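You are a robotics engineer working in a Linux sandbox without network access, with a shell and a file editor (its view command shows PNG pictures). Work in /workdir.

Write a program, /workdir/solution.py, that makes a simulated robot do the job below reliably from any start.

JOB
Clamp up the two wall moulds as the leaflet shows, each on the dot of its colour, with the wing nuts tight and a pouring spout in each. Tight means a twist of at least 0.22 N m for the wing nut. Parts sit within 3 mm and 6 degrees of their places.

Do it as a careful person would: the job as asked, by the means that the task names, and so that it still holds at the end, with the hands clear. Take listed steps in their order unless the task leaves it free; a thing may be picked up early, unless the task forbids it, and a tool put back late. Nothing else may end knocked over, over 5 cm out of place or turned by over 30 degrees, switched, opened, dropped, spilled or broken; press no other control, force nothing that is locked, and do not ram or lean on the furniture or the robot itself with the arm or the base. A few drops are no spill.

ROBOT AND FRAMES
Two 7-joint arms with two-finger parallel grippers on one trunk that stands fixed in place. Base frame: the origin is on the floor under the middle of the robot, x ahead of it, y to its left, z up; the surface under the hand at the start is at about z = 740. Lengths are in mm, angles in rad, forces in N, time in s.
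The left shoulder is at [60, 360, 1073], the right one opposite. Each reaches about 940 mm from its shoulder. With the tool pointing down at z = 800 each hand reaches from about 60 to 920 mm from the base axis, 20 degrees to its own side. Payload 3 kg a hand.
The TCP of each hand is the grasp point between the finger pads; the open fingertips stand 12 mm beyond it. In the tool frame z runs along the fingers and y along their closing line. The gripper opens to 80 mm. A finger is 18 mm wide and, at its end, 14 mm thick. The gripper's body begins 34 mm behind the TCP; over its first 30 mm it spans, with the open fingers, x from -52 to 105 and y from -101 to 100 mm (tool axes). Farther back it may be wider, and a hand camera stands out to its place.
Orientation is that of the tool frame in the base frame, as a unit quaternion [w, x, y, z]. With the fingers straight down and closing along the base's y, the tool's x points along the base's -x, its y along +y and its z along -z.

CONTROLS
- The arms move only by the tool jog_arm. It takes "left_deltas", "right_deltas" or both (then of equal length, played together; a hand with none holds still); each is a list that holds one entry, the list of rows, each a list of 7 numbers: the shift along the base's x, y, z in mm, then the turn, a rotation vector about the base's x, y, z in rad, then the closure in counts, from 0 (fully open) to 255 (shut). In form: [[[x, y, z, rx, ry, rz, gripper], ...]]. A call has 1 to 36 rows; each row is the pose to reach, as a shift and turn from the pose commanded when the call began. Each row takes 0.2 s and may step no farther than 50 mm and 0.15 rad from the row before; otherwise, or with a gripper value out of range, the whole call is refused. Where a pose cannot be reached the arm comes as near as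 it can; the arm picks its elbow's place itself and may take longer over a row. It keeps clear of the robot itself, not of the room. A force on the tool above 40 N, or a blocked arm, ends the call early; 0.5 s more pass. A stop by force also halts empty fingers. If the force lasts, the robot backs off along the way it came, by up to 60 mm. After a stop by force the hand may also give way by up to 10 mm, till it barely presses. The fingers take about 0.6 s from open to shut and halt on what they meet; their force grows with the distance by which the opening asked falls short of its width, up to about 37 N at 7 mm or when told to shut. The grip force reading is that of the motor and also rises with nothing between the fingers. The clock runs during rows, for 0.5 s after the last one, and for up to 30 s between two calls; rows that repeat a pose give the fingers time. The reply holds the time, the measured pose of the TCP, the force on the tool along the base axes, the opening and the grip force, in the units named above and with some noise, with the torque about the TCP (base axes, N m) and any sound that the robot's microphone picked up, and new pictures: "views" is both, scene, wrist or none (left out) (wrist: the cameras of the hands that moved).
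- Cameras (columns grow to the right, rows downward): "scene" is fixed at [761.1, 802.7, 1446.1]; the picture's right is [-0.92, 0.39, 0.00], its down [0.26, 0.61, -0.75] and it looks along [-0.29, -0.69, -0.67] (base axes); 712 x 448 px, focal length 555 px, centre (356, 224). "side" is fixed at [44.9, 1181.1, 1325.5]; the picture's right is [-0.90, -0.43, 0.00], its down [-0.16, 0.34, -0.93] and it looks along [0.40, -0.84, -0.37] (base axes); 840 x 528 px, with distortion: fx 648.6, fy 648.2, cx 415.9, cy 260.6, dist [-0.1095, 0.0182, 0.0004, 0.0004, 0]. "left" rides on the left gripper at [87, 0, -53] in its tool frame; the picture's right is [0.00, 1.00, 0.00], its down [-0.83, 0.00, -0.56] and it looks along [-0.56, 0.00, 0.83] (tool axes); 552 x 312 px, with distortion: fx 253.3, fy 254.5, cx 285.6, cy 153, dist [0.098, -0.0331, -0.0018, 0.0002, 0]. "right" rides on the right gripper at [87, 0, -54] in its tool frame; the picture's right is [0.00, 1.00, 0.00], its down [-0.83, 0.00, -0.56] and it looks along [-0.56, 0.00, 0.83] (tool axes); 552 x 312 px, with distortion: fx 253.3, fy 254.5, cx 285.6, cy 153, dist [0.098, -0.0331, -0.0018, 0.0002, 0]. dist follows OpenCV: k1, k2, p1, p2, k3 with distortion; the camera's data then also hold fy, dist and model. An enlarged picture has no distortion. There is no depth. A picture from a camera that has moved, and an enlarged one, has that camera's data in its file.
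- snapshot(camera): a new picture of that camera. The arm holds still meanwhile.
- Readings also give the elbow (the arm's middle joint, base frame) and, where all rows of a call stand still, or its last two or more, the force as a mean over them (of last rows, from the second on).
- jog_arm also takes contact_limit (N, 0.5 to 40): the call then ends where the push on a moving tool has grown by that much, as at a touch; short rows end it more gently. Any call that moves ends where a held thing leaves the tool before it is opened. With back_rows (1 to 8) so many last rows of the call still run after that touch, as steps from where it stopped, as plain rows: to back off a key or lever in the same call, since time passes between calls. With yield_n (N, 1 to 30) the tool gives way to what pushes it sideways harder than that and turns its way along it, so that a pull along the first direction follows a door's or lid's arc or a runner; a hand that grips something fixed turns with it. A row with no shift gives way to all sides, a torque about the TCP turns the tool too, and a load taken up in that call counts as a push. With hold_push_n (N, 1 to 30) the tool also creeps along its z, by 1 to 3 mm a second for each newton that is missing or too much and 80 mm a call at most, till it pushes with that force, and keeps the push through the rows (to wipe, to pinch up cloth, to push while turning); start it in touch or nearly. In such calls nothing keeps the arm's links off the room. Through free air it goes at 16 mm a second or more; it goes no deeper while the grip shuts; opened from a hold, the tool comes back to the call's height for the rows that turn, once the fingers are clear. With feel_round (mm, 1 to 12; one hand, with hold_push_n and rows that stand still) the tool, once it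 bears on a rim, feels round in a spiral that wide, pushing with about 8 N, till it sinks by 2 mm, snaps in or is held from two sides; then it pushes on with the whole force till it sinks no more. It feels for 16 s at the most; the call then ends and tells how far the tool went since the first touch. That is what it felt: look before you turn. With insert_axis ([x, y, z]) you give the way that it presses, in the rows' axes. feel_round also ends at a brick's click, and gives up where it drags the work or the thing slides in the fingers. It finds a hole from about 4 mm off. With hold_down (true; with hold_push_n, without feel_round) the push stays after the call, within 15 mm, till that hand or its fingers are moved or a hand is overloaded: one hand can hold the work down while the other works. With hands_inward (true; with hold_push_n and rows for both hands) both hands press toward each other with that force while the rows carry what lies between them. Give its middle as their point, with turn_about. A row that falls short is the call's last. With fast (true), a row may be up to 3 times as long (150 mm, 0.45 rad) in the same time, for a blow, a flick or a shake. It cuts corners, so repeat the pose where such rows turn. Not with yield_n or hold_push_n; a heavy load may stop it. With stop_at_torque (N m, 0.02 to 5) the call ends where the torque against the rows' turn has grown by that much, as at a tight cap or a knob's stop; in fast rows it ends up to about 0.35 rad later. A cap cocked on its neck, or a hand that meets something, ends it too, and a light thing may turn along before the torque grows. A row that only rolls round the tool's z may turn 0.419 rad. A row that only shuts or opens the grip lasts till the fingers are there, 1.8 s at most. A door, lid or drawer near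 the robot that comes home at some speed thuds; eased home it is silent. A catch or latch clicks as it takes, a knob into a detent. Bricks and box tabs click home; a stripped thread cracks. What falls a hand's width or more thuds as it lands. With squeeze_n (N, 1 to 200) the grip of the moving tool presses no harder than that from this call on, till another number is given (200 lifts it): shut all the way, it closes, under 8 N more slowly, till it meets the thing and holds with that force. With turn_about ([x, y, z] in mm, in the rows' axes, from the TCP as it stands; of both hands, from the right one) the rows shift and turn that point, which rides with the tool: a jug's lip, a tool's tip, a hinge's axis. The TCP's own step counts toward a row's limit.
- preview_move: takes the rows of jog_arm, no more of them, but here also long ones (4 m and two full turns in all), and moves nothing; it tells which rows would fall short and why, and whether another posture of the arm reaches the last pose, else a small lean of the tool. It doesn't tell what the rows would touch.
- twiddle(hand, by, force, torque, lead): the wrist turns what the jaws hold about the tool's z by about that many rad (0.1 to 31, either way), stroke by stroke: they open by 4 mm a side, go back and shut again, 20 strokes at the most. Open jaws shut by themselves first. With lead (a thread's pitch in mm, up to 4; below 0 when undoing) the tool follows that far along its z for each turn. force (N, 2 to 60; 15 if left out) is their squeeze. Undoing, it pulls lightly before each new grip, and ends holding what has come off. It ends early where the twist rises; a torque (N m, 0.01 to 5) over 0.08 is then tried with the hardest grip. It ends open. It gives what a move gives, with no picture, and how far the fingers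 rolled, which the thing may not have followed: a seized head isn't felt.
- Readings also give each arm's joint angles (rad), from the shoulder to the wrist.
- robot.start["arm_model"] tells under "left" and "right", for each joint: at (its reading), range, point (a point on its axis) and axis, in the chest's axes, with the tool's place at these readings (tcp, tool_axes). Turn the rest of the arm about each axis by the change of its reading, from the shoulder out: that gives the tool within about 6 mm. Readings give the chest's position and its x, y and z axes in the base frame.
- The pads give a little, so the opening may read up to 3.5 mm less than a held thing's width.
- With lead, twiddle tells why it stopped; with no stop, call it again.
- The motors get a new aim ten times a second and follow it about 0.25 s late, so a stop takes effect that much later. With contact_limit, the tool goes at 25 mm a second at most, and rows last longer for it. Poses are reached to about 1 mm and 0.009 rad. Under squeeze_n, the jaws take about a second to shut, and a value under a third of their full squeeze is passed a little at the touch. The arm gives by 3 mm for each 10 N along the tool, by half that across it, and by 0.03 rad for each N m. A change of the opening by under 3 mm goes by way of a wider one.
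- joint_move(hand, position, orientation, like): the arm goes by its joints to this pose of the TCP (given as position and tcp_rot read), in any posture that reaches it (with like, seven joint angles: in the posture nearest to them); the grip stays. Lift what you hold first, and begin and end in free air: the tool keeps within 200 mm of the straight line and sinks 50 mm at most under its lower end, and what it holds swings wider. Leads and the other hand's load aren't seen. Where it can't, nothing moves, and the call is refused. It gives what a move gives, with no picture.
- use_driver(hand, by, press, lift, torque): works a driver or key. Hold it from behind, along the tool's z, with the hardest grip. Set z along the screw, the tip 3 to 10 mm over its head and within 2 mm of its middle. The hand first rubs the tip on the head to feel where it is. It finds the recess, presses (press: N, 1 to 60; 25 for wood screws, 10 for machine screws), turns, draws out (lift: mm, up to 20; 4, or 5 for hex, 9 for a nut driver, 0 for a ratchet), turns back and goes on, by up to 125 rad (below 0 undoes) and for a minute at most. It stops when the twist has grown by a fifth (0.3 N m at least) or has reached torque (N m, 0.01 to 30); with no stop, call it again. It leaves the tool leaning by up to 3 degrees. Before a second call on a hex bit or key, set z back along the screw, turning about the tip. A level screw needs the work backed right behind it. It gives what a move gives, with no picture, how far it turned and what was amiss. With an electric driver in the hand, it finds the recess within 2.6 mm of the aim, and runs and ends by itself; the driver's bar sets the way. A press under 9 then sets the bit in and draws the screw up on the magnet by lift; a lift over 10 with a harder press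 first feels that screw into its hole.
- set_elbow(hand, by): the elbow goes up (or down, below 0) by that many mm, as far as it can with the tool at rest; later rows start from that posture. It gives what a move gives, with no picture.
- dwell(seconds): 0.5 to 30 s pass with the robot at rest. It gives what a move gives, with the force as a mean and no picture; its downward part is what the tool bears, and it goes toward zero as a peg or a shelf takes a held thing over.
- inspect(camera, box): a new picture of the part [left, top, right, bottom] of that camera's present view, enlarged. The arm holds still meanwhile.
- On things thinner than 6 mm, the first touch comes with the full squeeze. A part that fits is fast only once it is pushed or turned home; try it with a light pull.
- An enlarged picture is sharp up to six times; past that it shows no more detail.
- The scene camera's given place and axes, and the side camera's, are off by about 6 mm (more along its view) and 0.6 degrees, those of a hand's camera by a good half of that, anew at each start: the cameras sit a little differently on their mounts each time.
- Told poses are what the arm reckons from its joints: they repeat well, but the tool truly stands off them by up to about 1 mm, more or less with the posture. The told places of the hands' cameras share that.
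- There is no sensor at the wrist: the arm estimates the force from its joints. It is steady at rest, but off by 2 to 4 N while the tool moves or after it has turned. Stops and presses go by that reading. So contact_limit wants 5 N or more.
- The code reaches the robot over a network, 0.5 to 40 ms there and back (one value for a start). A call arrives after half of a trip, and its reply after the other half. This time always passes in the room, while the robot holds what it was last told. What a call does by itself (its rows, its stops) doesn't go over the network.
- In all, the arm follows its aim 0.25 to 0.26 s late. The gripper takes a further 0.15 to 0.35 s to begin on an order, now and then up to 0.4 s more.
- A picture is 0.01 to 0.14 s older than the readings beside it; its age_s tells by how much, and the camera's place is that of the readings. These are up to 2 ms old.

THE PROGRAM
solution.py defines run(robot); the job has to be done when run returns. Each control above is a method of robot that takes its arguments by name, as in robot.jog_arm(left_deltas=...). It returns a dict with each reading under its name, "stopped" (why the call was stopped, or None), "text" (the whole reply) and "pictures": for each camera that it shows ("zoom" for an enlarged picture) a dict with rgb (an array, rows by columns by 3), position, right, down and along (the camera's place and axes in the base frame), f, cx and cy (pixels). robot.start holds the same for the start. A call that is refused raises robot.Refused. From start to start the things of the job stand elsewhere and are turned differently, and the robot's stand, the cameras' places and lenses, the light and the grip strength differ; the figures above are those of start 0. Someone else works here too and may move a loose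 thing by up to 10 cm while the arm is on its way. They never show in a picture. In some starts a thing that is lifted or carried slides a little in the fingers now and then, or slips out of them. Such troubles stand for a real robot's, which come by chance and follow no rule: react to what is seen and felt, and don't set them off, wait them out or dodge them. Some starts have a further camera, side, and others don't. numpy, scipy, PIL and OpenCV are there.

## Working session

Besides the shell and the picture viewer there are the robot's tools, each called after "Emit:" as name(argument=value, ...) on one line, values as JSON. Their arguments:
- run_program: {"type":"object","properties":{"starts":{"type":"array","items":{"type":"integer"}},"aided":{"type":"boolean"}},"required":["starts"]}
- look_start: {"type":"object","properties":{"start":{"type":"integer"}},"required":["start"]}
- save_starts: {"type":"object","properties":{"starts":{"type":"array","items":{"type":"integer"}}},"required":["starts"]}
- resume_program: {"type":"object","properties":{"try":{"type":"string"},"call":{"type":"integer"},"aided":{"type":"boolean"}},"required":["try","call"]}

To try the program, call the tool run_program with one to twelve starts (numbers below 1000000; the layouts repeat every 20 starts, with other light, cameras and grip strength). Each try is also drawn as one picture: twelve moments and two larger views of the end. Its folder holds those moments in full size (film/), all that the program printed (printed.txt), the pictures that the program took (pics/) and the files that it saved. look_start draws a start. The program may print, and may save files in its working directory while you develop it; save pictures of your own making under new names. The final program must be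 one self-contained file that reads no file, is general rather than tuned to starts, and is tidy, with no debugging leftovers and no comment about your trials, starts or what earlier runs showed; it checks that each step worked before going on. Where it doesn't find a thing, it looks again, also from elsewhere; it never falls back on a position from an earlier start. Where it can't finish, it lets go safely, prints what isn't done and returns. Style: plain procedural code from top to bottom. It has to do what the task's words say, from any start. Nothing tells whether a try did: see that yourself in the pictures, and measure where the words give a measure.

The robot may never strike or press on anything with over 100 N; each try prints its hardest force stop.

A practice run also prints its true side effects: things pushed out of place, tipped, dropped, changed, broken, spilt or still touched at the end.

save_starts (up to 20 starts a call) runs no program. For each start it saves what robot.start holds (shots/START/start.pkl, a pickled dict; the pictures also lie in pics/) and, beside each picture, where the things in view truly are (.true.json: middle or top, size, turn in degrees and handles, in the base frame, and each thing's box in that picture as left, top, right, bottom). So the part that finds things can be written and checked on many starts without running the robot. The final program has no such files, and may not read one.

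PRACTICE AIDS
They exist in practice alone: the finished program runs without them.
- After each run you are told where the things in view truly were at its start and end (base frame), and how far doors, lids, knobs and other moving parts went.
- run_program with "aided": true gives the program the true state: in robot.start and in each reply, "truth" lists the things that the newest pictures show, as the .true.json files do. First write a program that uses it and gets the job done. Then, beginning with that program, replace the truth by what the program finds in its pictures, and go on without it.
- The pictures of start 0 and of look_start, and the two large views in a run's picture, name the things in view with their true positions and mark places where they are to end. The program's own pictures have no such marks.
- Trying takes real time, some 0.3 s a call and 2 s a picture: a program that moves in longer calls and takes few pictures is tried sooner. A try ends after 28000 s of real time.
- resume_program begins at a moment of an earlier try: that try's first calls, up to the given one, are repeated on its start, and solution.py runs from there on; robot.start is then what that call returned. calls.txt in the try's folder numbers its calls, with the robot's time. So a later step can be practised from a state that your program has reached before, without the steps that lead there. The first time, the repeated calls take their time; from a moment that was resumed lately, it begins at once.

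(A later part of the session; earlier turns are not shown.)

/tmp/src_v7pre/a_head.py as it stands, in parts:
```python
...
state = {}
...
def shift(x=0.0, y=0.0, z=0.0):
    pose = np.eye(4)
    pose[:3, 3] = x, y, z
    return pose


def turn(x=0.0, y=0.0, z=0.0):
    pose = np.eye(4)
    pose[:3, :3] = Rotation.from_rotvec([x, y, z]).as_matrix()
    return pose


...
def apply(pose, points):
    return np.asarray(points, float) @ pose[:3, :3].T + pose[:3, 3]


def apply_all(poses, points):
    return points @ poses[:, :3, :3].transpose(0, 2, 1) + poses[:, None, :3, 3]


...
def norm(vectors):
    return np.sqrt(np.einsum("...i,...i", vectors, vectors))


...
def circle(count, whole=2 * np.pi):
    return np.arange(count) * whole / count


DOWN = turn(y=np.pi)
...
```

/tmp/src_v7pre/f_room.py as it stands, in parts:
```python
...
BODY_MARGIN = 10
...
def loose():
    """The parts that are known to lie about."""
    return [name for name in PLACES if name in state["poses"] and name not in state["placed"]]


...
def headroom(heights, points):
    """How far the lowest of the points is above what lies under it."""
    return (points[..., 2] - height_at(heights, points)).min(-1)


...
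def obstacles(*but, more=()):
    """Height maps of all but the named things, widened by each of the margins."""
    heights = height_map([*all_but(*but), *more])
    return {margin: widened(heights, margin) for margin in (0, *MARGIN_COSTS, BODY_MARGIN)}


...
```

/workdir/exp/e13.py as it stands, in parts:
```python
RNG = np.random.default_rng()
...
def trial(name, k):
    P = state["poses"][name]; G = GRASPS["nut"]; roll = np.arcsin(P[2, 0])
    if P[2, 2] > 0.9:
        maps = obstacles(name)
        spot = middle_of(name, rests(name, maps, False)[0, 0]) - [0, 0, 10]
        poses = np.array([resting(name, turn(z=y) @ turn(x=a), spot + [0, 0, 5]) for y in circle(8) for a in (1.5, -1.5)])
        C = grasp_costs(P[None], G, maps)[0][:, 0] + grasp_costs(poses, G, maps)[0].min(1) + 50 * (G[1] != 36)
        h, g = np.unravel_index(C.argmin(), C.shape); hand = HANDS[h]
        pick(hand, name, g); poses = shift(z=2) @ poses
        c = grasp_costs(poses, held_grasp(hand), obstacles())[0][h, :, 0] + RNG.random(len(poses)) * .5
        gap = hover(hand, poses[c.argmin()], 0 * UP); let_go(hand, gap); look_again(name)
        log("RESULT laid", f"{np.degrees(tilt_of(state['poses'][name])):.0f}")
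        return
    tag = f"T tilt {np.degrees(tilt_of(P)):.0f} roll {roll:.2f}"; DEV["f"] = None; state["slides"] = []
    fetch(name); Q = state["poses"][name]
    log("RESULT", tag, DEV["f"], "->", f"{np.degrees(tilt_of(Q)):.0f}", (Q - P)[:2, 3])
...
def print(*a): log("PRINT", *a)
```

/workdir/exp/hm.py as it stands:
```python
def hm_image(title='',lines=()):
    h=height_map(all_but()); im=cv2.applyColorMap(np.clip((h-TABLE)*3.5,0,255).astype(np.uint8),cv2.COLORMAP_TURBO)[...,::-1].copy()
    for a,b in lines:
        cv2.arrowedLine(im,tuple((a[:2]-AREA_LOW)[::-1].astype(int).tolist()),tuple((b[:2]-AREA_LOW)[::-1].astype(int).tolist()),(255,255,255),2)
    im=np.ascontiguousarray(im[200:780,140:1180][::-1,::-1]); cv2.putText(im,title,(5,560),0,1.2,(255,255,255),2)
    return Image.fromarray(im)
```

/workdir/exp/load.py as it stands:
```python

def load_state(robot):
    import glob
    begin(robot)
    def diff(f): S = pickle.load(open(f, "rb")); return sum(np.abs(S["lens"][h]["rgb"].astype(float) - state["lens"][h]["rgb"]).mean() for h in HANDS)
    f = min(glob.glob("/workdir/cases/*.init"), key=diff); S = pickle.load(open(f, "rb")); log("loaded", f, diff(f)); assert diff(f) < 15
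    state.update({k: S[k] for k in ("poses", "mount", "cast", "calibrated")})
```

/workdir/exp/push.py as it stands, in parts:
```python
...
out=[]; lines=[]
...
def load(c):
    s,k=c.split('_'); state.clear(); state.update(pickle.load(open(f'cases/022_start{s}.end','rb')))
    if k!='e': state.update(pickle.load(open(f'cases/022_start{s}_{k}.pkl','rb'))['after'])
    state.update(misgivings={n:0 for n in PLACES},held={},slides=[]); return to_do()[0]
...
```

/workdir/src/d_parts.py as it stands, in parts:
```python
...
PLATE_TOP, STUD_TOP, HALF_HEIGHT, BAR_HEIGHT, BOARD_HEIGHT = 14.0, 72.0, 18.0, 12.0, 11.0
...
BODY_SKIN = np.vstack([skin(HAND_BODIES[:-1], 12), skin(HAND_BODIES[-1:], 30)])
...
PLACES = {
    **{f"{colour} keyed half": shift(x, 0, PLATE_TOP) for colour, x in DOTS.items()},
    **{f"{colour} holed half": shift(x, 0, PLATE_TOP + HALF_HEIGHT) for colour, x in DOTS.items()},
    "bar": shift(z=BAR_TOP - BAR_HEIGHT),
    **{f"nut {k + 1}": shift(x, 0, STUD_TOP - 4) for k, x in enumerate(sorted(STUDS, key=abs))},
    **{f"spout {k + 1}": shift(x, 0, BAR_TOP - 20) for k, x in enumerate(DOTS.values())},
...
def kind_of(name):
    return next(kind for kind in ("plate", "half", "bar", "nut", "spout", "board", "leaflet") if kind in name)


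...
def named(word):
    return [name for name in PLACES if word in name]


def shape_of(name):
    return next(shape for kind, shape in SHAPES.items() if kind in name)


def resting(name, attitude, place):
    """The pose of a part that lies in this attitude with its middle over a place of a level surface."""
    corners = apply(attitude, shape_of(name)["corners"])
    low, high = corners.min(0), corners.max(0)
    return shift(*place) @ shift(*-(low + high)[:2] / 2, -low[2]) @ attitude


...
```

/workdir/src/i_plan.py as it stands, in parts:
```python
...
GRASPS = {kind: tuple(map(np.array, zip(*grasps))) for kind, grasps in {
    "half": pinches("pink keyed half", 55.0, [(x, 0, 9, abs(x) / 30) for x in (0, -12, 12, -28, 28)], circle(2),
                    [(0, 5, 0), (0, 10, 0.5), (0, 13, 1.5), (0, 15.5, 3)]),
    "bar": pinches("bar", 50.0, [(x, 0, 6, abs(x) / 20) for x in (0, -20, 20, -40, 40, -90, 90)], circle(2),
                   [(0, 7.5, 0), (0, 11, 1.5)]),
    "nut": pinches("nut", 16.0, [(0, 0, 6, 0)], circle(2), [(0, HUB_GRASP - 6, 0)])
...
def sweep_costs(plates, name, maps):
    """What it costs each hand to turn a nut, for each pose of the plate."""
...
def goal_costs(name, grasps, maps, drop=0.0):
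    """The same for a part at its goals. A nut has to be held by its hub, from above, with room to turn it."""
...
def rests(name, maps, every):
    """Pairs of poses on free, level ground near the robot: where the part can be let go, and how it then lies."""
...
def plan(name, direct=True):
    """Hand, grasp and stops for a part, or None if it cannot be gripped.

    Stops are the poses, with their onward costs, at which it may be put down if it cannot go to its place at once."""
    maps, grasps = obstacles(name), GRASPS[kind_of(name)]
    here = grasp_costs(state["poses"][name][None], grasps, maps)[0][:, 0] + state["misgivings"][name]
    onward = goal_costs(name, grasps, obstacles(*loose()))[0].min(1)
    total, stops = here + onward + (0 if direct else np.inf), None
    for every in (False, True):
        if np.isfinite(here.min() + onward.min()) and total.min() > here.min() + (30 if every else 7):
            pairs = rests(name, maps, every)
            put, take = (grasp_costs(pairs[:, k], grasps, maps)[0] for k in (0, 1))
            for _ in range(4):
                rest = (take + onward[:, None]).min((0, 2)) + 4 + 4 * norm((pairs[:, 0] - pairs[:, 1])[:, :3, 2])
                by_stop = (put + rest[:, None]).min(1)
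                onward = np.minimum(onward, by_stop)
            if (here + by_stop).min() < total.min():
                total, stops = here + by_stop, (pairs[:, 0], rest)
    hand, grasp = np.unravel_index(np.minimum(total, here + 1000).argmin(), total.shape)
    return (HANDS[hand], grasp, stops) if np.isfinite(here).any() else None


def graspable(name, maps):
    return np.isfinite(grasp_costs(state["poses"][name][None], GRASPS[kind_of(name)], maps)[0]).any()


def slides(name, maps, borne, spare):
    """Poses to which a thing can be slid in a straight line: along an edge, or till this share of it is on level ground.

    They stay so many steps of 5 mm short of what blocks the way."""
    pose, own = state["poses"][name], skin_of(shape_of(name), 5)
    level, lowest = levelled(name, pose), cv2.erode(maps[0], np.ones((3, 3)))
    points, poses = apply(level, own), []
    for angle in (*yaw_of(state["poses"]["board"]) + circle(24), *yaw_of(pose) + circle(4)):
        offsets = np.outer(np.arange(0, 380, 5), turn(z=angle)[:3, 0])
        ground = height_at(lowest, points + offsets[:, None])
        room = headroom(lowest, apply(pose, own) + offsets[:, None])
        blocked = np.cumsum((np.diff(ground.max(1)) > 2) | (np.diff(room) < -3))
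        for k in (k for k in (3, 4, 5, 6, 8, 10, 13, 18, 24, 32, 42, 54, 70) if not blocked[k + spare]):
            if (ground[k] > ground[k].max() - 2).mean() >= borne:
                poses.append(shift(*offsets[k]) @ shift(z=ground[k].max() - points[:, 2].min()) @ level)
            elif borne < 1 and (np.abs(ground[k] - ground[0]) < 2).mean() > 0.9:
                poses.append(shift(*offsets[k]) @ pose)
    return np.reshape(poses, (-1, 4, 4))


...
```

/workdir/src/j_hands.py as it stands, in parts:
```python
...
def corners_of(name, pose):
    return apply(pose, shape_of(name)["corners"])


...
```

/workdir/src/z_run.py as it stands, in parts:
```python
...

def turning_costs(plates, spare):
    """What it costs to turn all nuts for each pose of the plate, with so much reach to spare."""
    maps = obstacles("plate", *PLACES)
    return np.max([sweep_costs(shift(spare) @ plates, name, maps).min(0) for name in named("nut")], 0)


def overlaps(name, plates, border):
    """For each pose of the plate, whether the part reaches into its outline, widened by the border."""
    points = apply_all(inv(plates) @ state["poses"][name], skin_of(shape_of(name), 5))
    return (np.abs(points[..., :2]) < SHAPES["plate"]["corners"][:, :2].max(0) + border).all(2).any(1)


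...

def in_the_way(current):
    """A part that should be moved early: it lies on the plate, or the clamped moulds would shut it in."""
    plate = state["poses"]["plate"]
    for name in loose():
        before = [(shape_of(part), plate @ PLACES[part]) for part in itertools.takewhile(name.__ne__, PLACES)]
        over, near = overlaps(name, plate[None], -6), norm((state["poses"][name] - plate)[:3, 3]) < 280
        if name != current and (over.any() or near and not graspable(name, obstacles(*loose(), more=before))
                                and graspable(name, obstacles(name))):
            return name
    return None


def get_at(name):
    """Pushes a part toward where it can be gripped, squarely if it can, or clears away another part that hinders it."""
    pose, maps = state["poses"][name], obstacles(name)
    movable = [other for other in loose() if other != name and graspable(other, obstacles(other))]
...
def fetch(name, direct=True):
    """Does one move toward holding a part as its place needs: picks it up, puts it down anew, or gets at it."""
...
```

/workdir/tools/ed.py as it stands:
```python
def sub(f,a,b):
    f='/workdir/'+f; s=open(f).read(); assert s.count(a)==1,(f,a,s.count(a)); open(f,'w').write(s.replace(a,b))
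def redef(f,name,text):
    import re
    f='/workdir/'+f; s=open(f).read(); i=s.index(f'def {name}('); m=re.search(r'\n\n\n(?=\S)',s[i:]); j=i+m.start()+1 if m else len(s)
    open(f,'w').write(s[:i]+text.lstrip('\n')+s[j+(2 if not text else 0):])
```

```bash
cd /workdir; awk '$1>=83 && $1<=87' runs/026_start104/joints.txt;  awk '$1>=39 && $1<=47' runs/026_start106/joints.txt; grep -c "out of reach" runs/021_start*/dev.txt | tr '\n' ' '
```

```text
83 jog_arm left 646.5 167.7 765.6 0.001 0.914 -0.407 -0.002 0.047 0.719 0.265 1.909 -0.332 0.56 -3.447 327.0 326.1 1258.2
84 jog_arm left 647.1 167.6 849.2 0.001 0.914 -0.407 -0.002 -0.014 0.546 0.342 1.95 -0.276 0.695 -3.482 290.8 334.9 1302.1
86 set_elbow left 647.1 167.6 849.1 0.001 0.914 -0.407 -0.002 -0.014 0.548 0.342 1.95 -0.276 0.695 -3.482 290.8 334.9 1302.1
87 jog_arm left 641.5 162.5 879.1 -0.001 0.733 0.68 -0.004 0.375 0.452 -0.051 1.97 0.04 0.726 -1.346 259.0 286.0 1320.9
39 jog_arm left 619.6 -65.0 855.4 0.0 -0.001 1.0 0.0 0.499 0.738 0.182 1.562 -0.161 0.855 0.742 292.0 216.0 1252.0
40 jog_arm left 398.8 450.2 1020.0 0.0 0.0 1.0 -0.001 -0.079 -0.565 -0.185 2.751 -0.12 0.951 -0.166 -42.0 367.0 1382.9
41 set_elbow right 399.7 -449.3 1019.8 -0.001 0.001 1.0 0.0 -0.101 -0.56 -0.157 2.751 -0.105 0.949 -0.173 -39.1 -363.0 1383.9
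42 jog_arm right 623.4 -25.3 891.1 -0.074 0.011 0.986 -0.148 0.405 0.712 0.227 1.47 -0.316 1.29 0.759 298.0 -237.1 1260.1
44 jog_arm right 624.5 -105.3 891.4 -0.075 -0.013 0.986 0.147 -0.082 0.517 0.471 1.918 0.141 0.81 0.215 282.1 -341.0 1310.9
46 set_elbow right 624.4 -104.9 891.4 -0.076 -0.013 0.986 0.146 0.15 0.478 0.222 1.909 0.309 0.834 0.106 271.9 -309.8 1316.0
47 jog_arm right 399.6 -450.6 1020.1 0.004 0.001 1.0 0.002 -0.176 -0.56 -0.087 2.756 -0.051 0.939 -0.22 -38.0 -350.1 1384.2
runs/021_start10/dev.txt:39 runs/021_start12/dev.txt:35 runs/021_start13/dev.txt:29 runs/021_start14/dev.txt:22 runs/021_start15/dev.txt:18 runs/021_start16/dev.txt:37 runs/021_start18/dev.txt:22 runs/021_start19/dev.txt:32 runs/021_start2/dev.txt:36 runs/021_start4/dev.txt:25 runs/021_start5/dev.txt:30 runs/021_start7/dev.txt:32 
```

```bash
cd /workdir; export OMP_NUM_THREADS=1; python - <<'P'
exec(open('tools/ed.py').read())
redef('src/z_run.py','turning_costs','''
def site_costs(plates, spare):
    """What it costs to turn all nuts for each pose of the plate, with so much reach and room for the hand to spare."""
    maps, plates = obstacles("plate", *PLACES), shift(spare) @ plates
    body = np.vstack([apply(PLACES[name] @ shift(z=HALF_HEIGHT - 4) @ DOWN, BODY_SKIN) for name in named("keyed")])
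    costs = np.max([sweep_costs(plates, name, maps).min(0) for name in named("nut")], 0)
    return np.where(headroom(maps[BODY_MARGIN], apply_all(plates, body)) > 3, costs, np.inf)
''')
s=open('src/z_run.py').read().replace('turning_costs','site_costs'); open('src/z_run.py','w').write(s)
redef('src/z_run.py','in_the_way','''
def in_the_way(current):
    """A part that should be moved first: it lies on the plate or keeps the hand off, or the moulds would shut it in."""
    plate = state["poses"]["plate"]
    blocked = not placeable(current, obstacles(current)) and placeable(current, obstacles(*loose()))
    distances = {name: norm(corners_of(name, state["poses"][name]) - (plate @ PLACES[current])[:3, 3]).min()
                 for name in loose() if name != current}
    for name in sorted(distances, key=distances.get):
        before = [(shape_of(part), plate @ PLACES[part]) for part in itertools.takewhile(name.__ne__, PLACES)]
        near = norm((state["poses"][name] - plate)[:3, 3]) < 280
        shut_in = near and not graspable(name, obstacles(*loose(), more=before)) and graspable(name, obstacles(name))
        if blocked or shut_in or overlaps(name, plate[None], -6).any():
            return name
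    return None
''')
sub('src/i_plan.py','onward = goal_costs(name, grasps, obstacles(*loose()))[0].min(1)','onward = goal_costs(name, grasps, maps if direct else obstacles(*loose()))[0].min(1)')
sub('src/i_plan.py','''def slides(name''','''def placeable(name, maps):
    return np.isfinite(goal_costs(name, GRASPS[kind_of(name)], maps)[0]).any()


def slides(name''')
sub('exp/e13.py','spot + [0, 0, 5]) for y in circle(8) for a in (1.5, -1.5)])','[600, 250 * np.sign(P[1, 3]), 756] if 0 else spot + [0, 0, 5]) for y in circle(8) for a in (1.2, -1.2)])')
sub('exp/e13.py','rests(name, maps, False)[0, 0]','rests(name, maps, False)[RNG.integers(4), 0]')
sub('exp/e13.py','h, g = np.unravel','if np.isinf(C).all(): return\n        h, g = np.unravel')
P
sed -i 's/turning_costs/site_costs/' exp/plan3.py; python - <<'P'
exec(open('/workdir/tools/off.py').read())
for f in sorted(glob.glob('cases/023*.init')):
    state.clear(); state.update(pickle.load(open(f,'rb'))); state.update(held={})
    P=state['poses']['plate']; maps=obstacles('plate',*PLACES)
    body = np.vstack([apply(PLACES[name] @ shift(z=HALF_HEIGHT - 4) @ DOWN, BODY_SKIN) for name in named("keyed")])
    room=next((x for x in range(0,200,5) if headroom(maps[10],apply(shift(x)@P,body))<3),None)
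    print(f[-8:-5],P[:2,3].round(),state['poses']['leaflet'][:2,3].round(),site_costs([P],4),room)
P
```

```text
100 [694.  46.] [838.  16.] [0.283] 65
101 [744. 100.] [807.  86.] [inf] 0
103 [794.  96.] [931. 139.] [inf] 60
104 [695. -54.] [844. -13.] [0.277] 70
106 [745.  -5.] [874.  44.] [0.389] 55
107 [802.  57.] [940.  44.] [inf] 55
108 [695.  -5.] [833.  11.] [0.303] 60
109 [746.  94.] [883.  87.] [0.293] 60
111 [695.  -4.] [843.   7.] [0.302] 70
112 [796.  26.] [885.  92.] [inf] 10
113 [795.  45.] [933.  51.] [inf] 60
117 [748.  -2.] [864.   8.] [0.465] 40
```

```bash
cd /workdir; cat src/*.py exp/dev3.py exp/load.py exp/e13.py > solution.py
```

```text
(no output)
```

Emit:
run_program(starts=[104,108], aided=true)

```text
start 104: the program ran to its end; ended at 610 s after 258 calls; force stops 0; side effects: none; picture: runs/027_start104/film.png
truly, at the start (base frame, mm): clamp plate middle [695.0, -55.0, 787.0], turned -90.0 degrees; keyed mould half middle [461.0, 78.0, 757.0], turned 65.0 degrees; holed mould half middle [670.0, 298.0, 757.0], turned 59.0 degrees; pouring spout middle [578.0, 304.0, 763.0], turned 134.0 degrees; keyed mould half middle [694.0, -274.0, 762.0], turned 16.0 degrees; holed mould half middle [588.0, -417.0, 755.0], turned 90.0 degrees; pouring spout middle [788.0, 97.0, 774.0], turned 36.0 degrees; clamp bar middle [590.0, -55.0, 769.0], turned -90.0 degrees; wing nut middle [694.0, -412.0, 750.0], turned 63.0 degrees; wing nut middle [488.0, -306.0, 748.0], turned 81.0 degrees; wing nut middle [521.0, -82.0, 761.0], turned 140.0 degrees; moulding work board middle [655.0, -55.0, 758.0], turned -90.0 degrees
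truly, at the end (base frame, mm): clamp plate middle [695.0, -55.0, 787.0], turned -90.0 degrees; keyed mould half middle [461.0, 78.0, 757.0], turned 65.0 degrees; holed mould half middle [670.0, 298.0, 757.0], turned 59.0 degrees; pouring spout middle [578.0, 304.0, 763.0], turned 134.0 degrees; keyed mould half middle [694.0, -274.0, 762.0], turned 16.0 degrees; holed mould half middle [588.0, -417.0, 755.0], turned 90.0 degrees; pouring spout middle [788.0, 97.0, 774.0], turned 36.0 degrees; clamp bar middle [590.0, -55.0, 769.0], turned -90.0 degrees; wing nut middle [694.0, -412.0, 750.0], turned 63.0 degrees; wing nut middle [444.0, -44.0, 747.0], turned -135.0 degrees; wing nut middle [521.0, -82.0, 761.0], turned 140.0 degrees; moulding work board middle [655.0, -55.0, 758.0], turned -90.0 degrees

start 108: the program ran to its end; ended at 643 s after 260 calls; force stops 0; side effects: none; picture: runs/027_start108/film.png
truly, at the start (base frame, mm): clamp plate middle [695.0, -5.0, 787.0], turned -90.0 degrees; keyed mould half middle [700.0, 334.0, 760.0], turned -6.0 degrees; holed mould half middle [478.0, 213.0, 755.0], turned 90.0 degrees; pouring spout middle [786.0, 140.0, 774.0], turned 144.0 degrees; keyed mould half middle [652.0, -276.0, 762.0], turned -169.0 degrees; holed mould half middle [520.0, -389.0, 749.0], turned -121.0 degrees; pouring spout middle [653.0, 251.0, 774.0], turned -1.0 degrees; clamp bar middle [590.0, -5.0, 769.0], turned -90.0 degrees; wing nut middle [773.0, -64.0, 761.0], turned -127.0 degrees; wing nut middle [478.0, 7.0, 747.0], turned 91.0 degrees; wing nut middle [747.0, -349.0, 750.0], turned -48.0 degrees; moulding work board middle [655.0, -5.0, 758.0], turned -90.0 degrees
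truly, at the end (base frame, mm): clamp plate middle [695.0, -5.0, 787.0], turned -90.0 degrees; keyed mould half middle [700.0, 334.0, 760.0], turned -6.0 degrees; holed mould half middle [478.0, 213.0, 755.0], turned 90.0 degrees; pouring spout middle [786.0, 140.0, 774.0], turned 144.0 degrees; keyed mould half middle [652.0, -276.0, 762.0], turned -169.0 degrees; holed mould half middle [520.0, -389.0, 749.0], turned -121.0 degrees; pouring spout middle [653.0, 251.0, 774.0], turned -1.0 degrees; clamp bar middle [590.0, -5.0, 769.0], turned -90.0 degrees; wing nut middle [773.0, -64.0, 761.0], turned -127.0 degrees; wing nut middle [440.0, -11.0, 747.0], turned -178.0 degrees; wing nut middle [747.0, -349.0, 750.0], turned -48.0 degrees; moulding work board middle [655.0, -5.0, 758.0], turned -90.0 degrees; red lead middle [621.0, 624.0, 742.0]; white lead middle [621.0, 658.0, 742.0]; yellow lead middle [669.0, 607.0, 742.0]; blue lead middle [669.0, 641.0, 742.0]
```

```bash
cd /workdir; for s in 104 108; do grep -h "RESULT\|PRINT" runs/027_start$s/dev.txt | cut -c1-150 | head -24; echo; done; grep -h "look_again" runs/027_start10[48]/dev.txt | grep -o "q [0-9.]*" | tr '\n' ' '
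```

```text
[22 37.7 54] RESULT T tilt 92 roll -0.36 (array([-0.3,  1.9, -0.1]), False) -> 125 [-5.41  2.03]
[34 89.6 137] PRINT Setback: the right hand did not get where it was sent (stopped in row 11 (right hand): the held thing left the tool; the commanded
[85 171.1 253] RESULT T tilt 92 roll 0.36 (array([ 0.4, -0.6, -0.5]), False) -> 125 [-2.44 -4.6 ]
[114 252.0 388] RESULT T tilt 125 roll -0.00 None -> 0 [191.31 206.52]
[136 295.9 459] RESULT laid 125
[162 369.7 588] RESULT T tilt 125 roll 0.00 None -> 0 [10.51 10.05]
[185 414.3 662] RESULT laid 125
[208 486.4 784] RESULT T tilt 125 roll -0.00 None -> 125 [192.68 193.04]
[234 560.2 910] RESULT T tilt 125 roll -0.00 None -> 0 [17.41 16.66]
[258 610.1 993] RESULT laid 125

[19 62.9 112] PRINT Setback: the nut 3 sits badly in the fingers
[57 167.2 287] RESULT T tilt 125 roll -0.00 None -> 0 [ -7.2 -23.9]
[79 212.7 366] RESULT laid 125
[103 286.9 503] RESULT T tilt 125 roll 0.00 None -> 0 [ 0.62 -4.3 ]
[126 332.6 585] RESULT laid 125
[149 408.2 723] RESULT T tilt 125 roll -0.00 None -> 0 [-2.19 -9.01]
[154 418.6 737] PRINT Setback: the nut 3 is no longer where it was
[160 429.1 755] PRINT Setback: the nut 3 is not where it was left
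[214 523.6 899] RESULT laid 125
[238 599.7 1043] RESULT T tilt 125 roll -0.00 None -> 0 [ 0.68 -4.31]
[260 643.3 1115] RESULT laid 125

q 0.66 q 0.62 q 0.72 q 0.74 q 0.74 q 0.73 q 0.78 q 0.78 q 0.74 q 0.82 q 0.62 q 0.74 q 0.76 q 0.73 q 0.77 q 0.73 q 0.77 q 0.23 q 0.76 q 0.76 q 0.76 
```

```bash
cd /workdir; export OMP_NUM_THREADS=1; sh tools/final.sh; (python exp/plan3.py 2 10 13 > /tmp/p3.txt 2>&1 &) ; python - <<'P'
exec(open('/workdir/exp/push.py').read().split("if __name")[0])
state.clear(); state.update(pickle.load(open(f'cases/023_start100.init','rb'))); state.update(misgivings={n:0 for n in PLACES},held={},slides=[],down=set(),tight=set())
P=state['poses']['plate']
state['poses']['blue holed half']=resting('blue holed half',turn(y=np.pi/2),apply(P,[-58,-70,0])); state['poses']['bar']=shift(450,-300,740)
name='pink keyed half'
for it in range(5):
    t0=time.time(); other=in_the_way(name); t1=time.time(); fetch(other or name,direct=other is None); print(other,*out,round(t1-t0,1),round(time.time()-t1,1)); out.clear()
    if state['held']: break
P
sleep 45; cat /tmp/p3.txt
```

```text
unused ['score']
undefined ['np', 'ConvexHull', 'itertools', 'cv2', 'Rotation', 'trouble']
local unused patches {'score'}
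local unused goal_costs {'cost'}
long []
gaps [] 1945 lines
blue holed half PICK blue holed half [blue holed half l w55 tilt 45 > part 0] 0.5 3.6
None PICK pink keyed half 1.4 0.2
2 41s [SLIDE pink keyed half l at [874. 373. 769.] z [ 0.22 -0.38 -0.9 ] y [ 0.87  0.5  -0.  ] by [-37. -10.]] [blue keyed half r w55 tilt 0 > part 0] [nut 3 r w16 tilt 0 > part 0]
```

```bash
cd /workdir; sleep 60; cat /tmp/p3.txt; pkill -f plan3.py; cp -r src /tmp/src_v7
```

```text
2 41s [SLIDE pink keyed half l at [874. 373. 769.] z [ 0.22 -0.38 -0.9 ] y [ 0.87  0.5  -0.  ] by [-37. -10.]] [blue keyed half r w55 tilt 0 > part 0] [nut 3 r w16 tilt 0 > part 0]
10 21s [nut 1 r w36 tilt 10 > part 0] [nut 2 r w36 tilt 0 > part 0]
```

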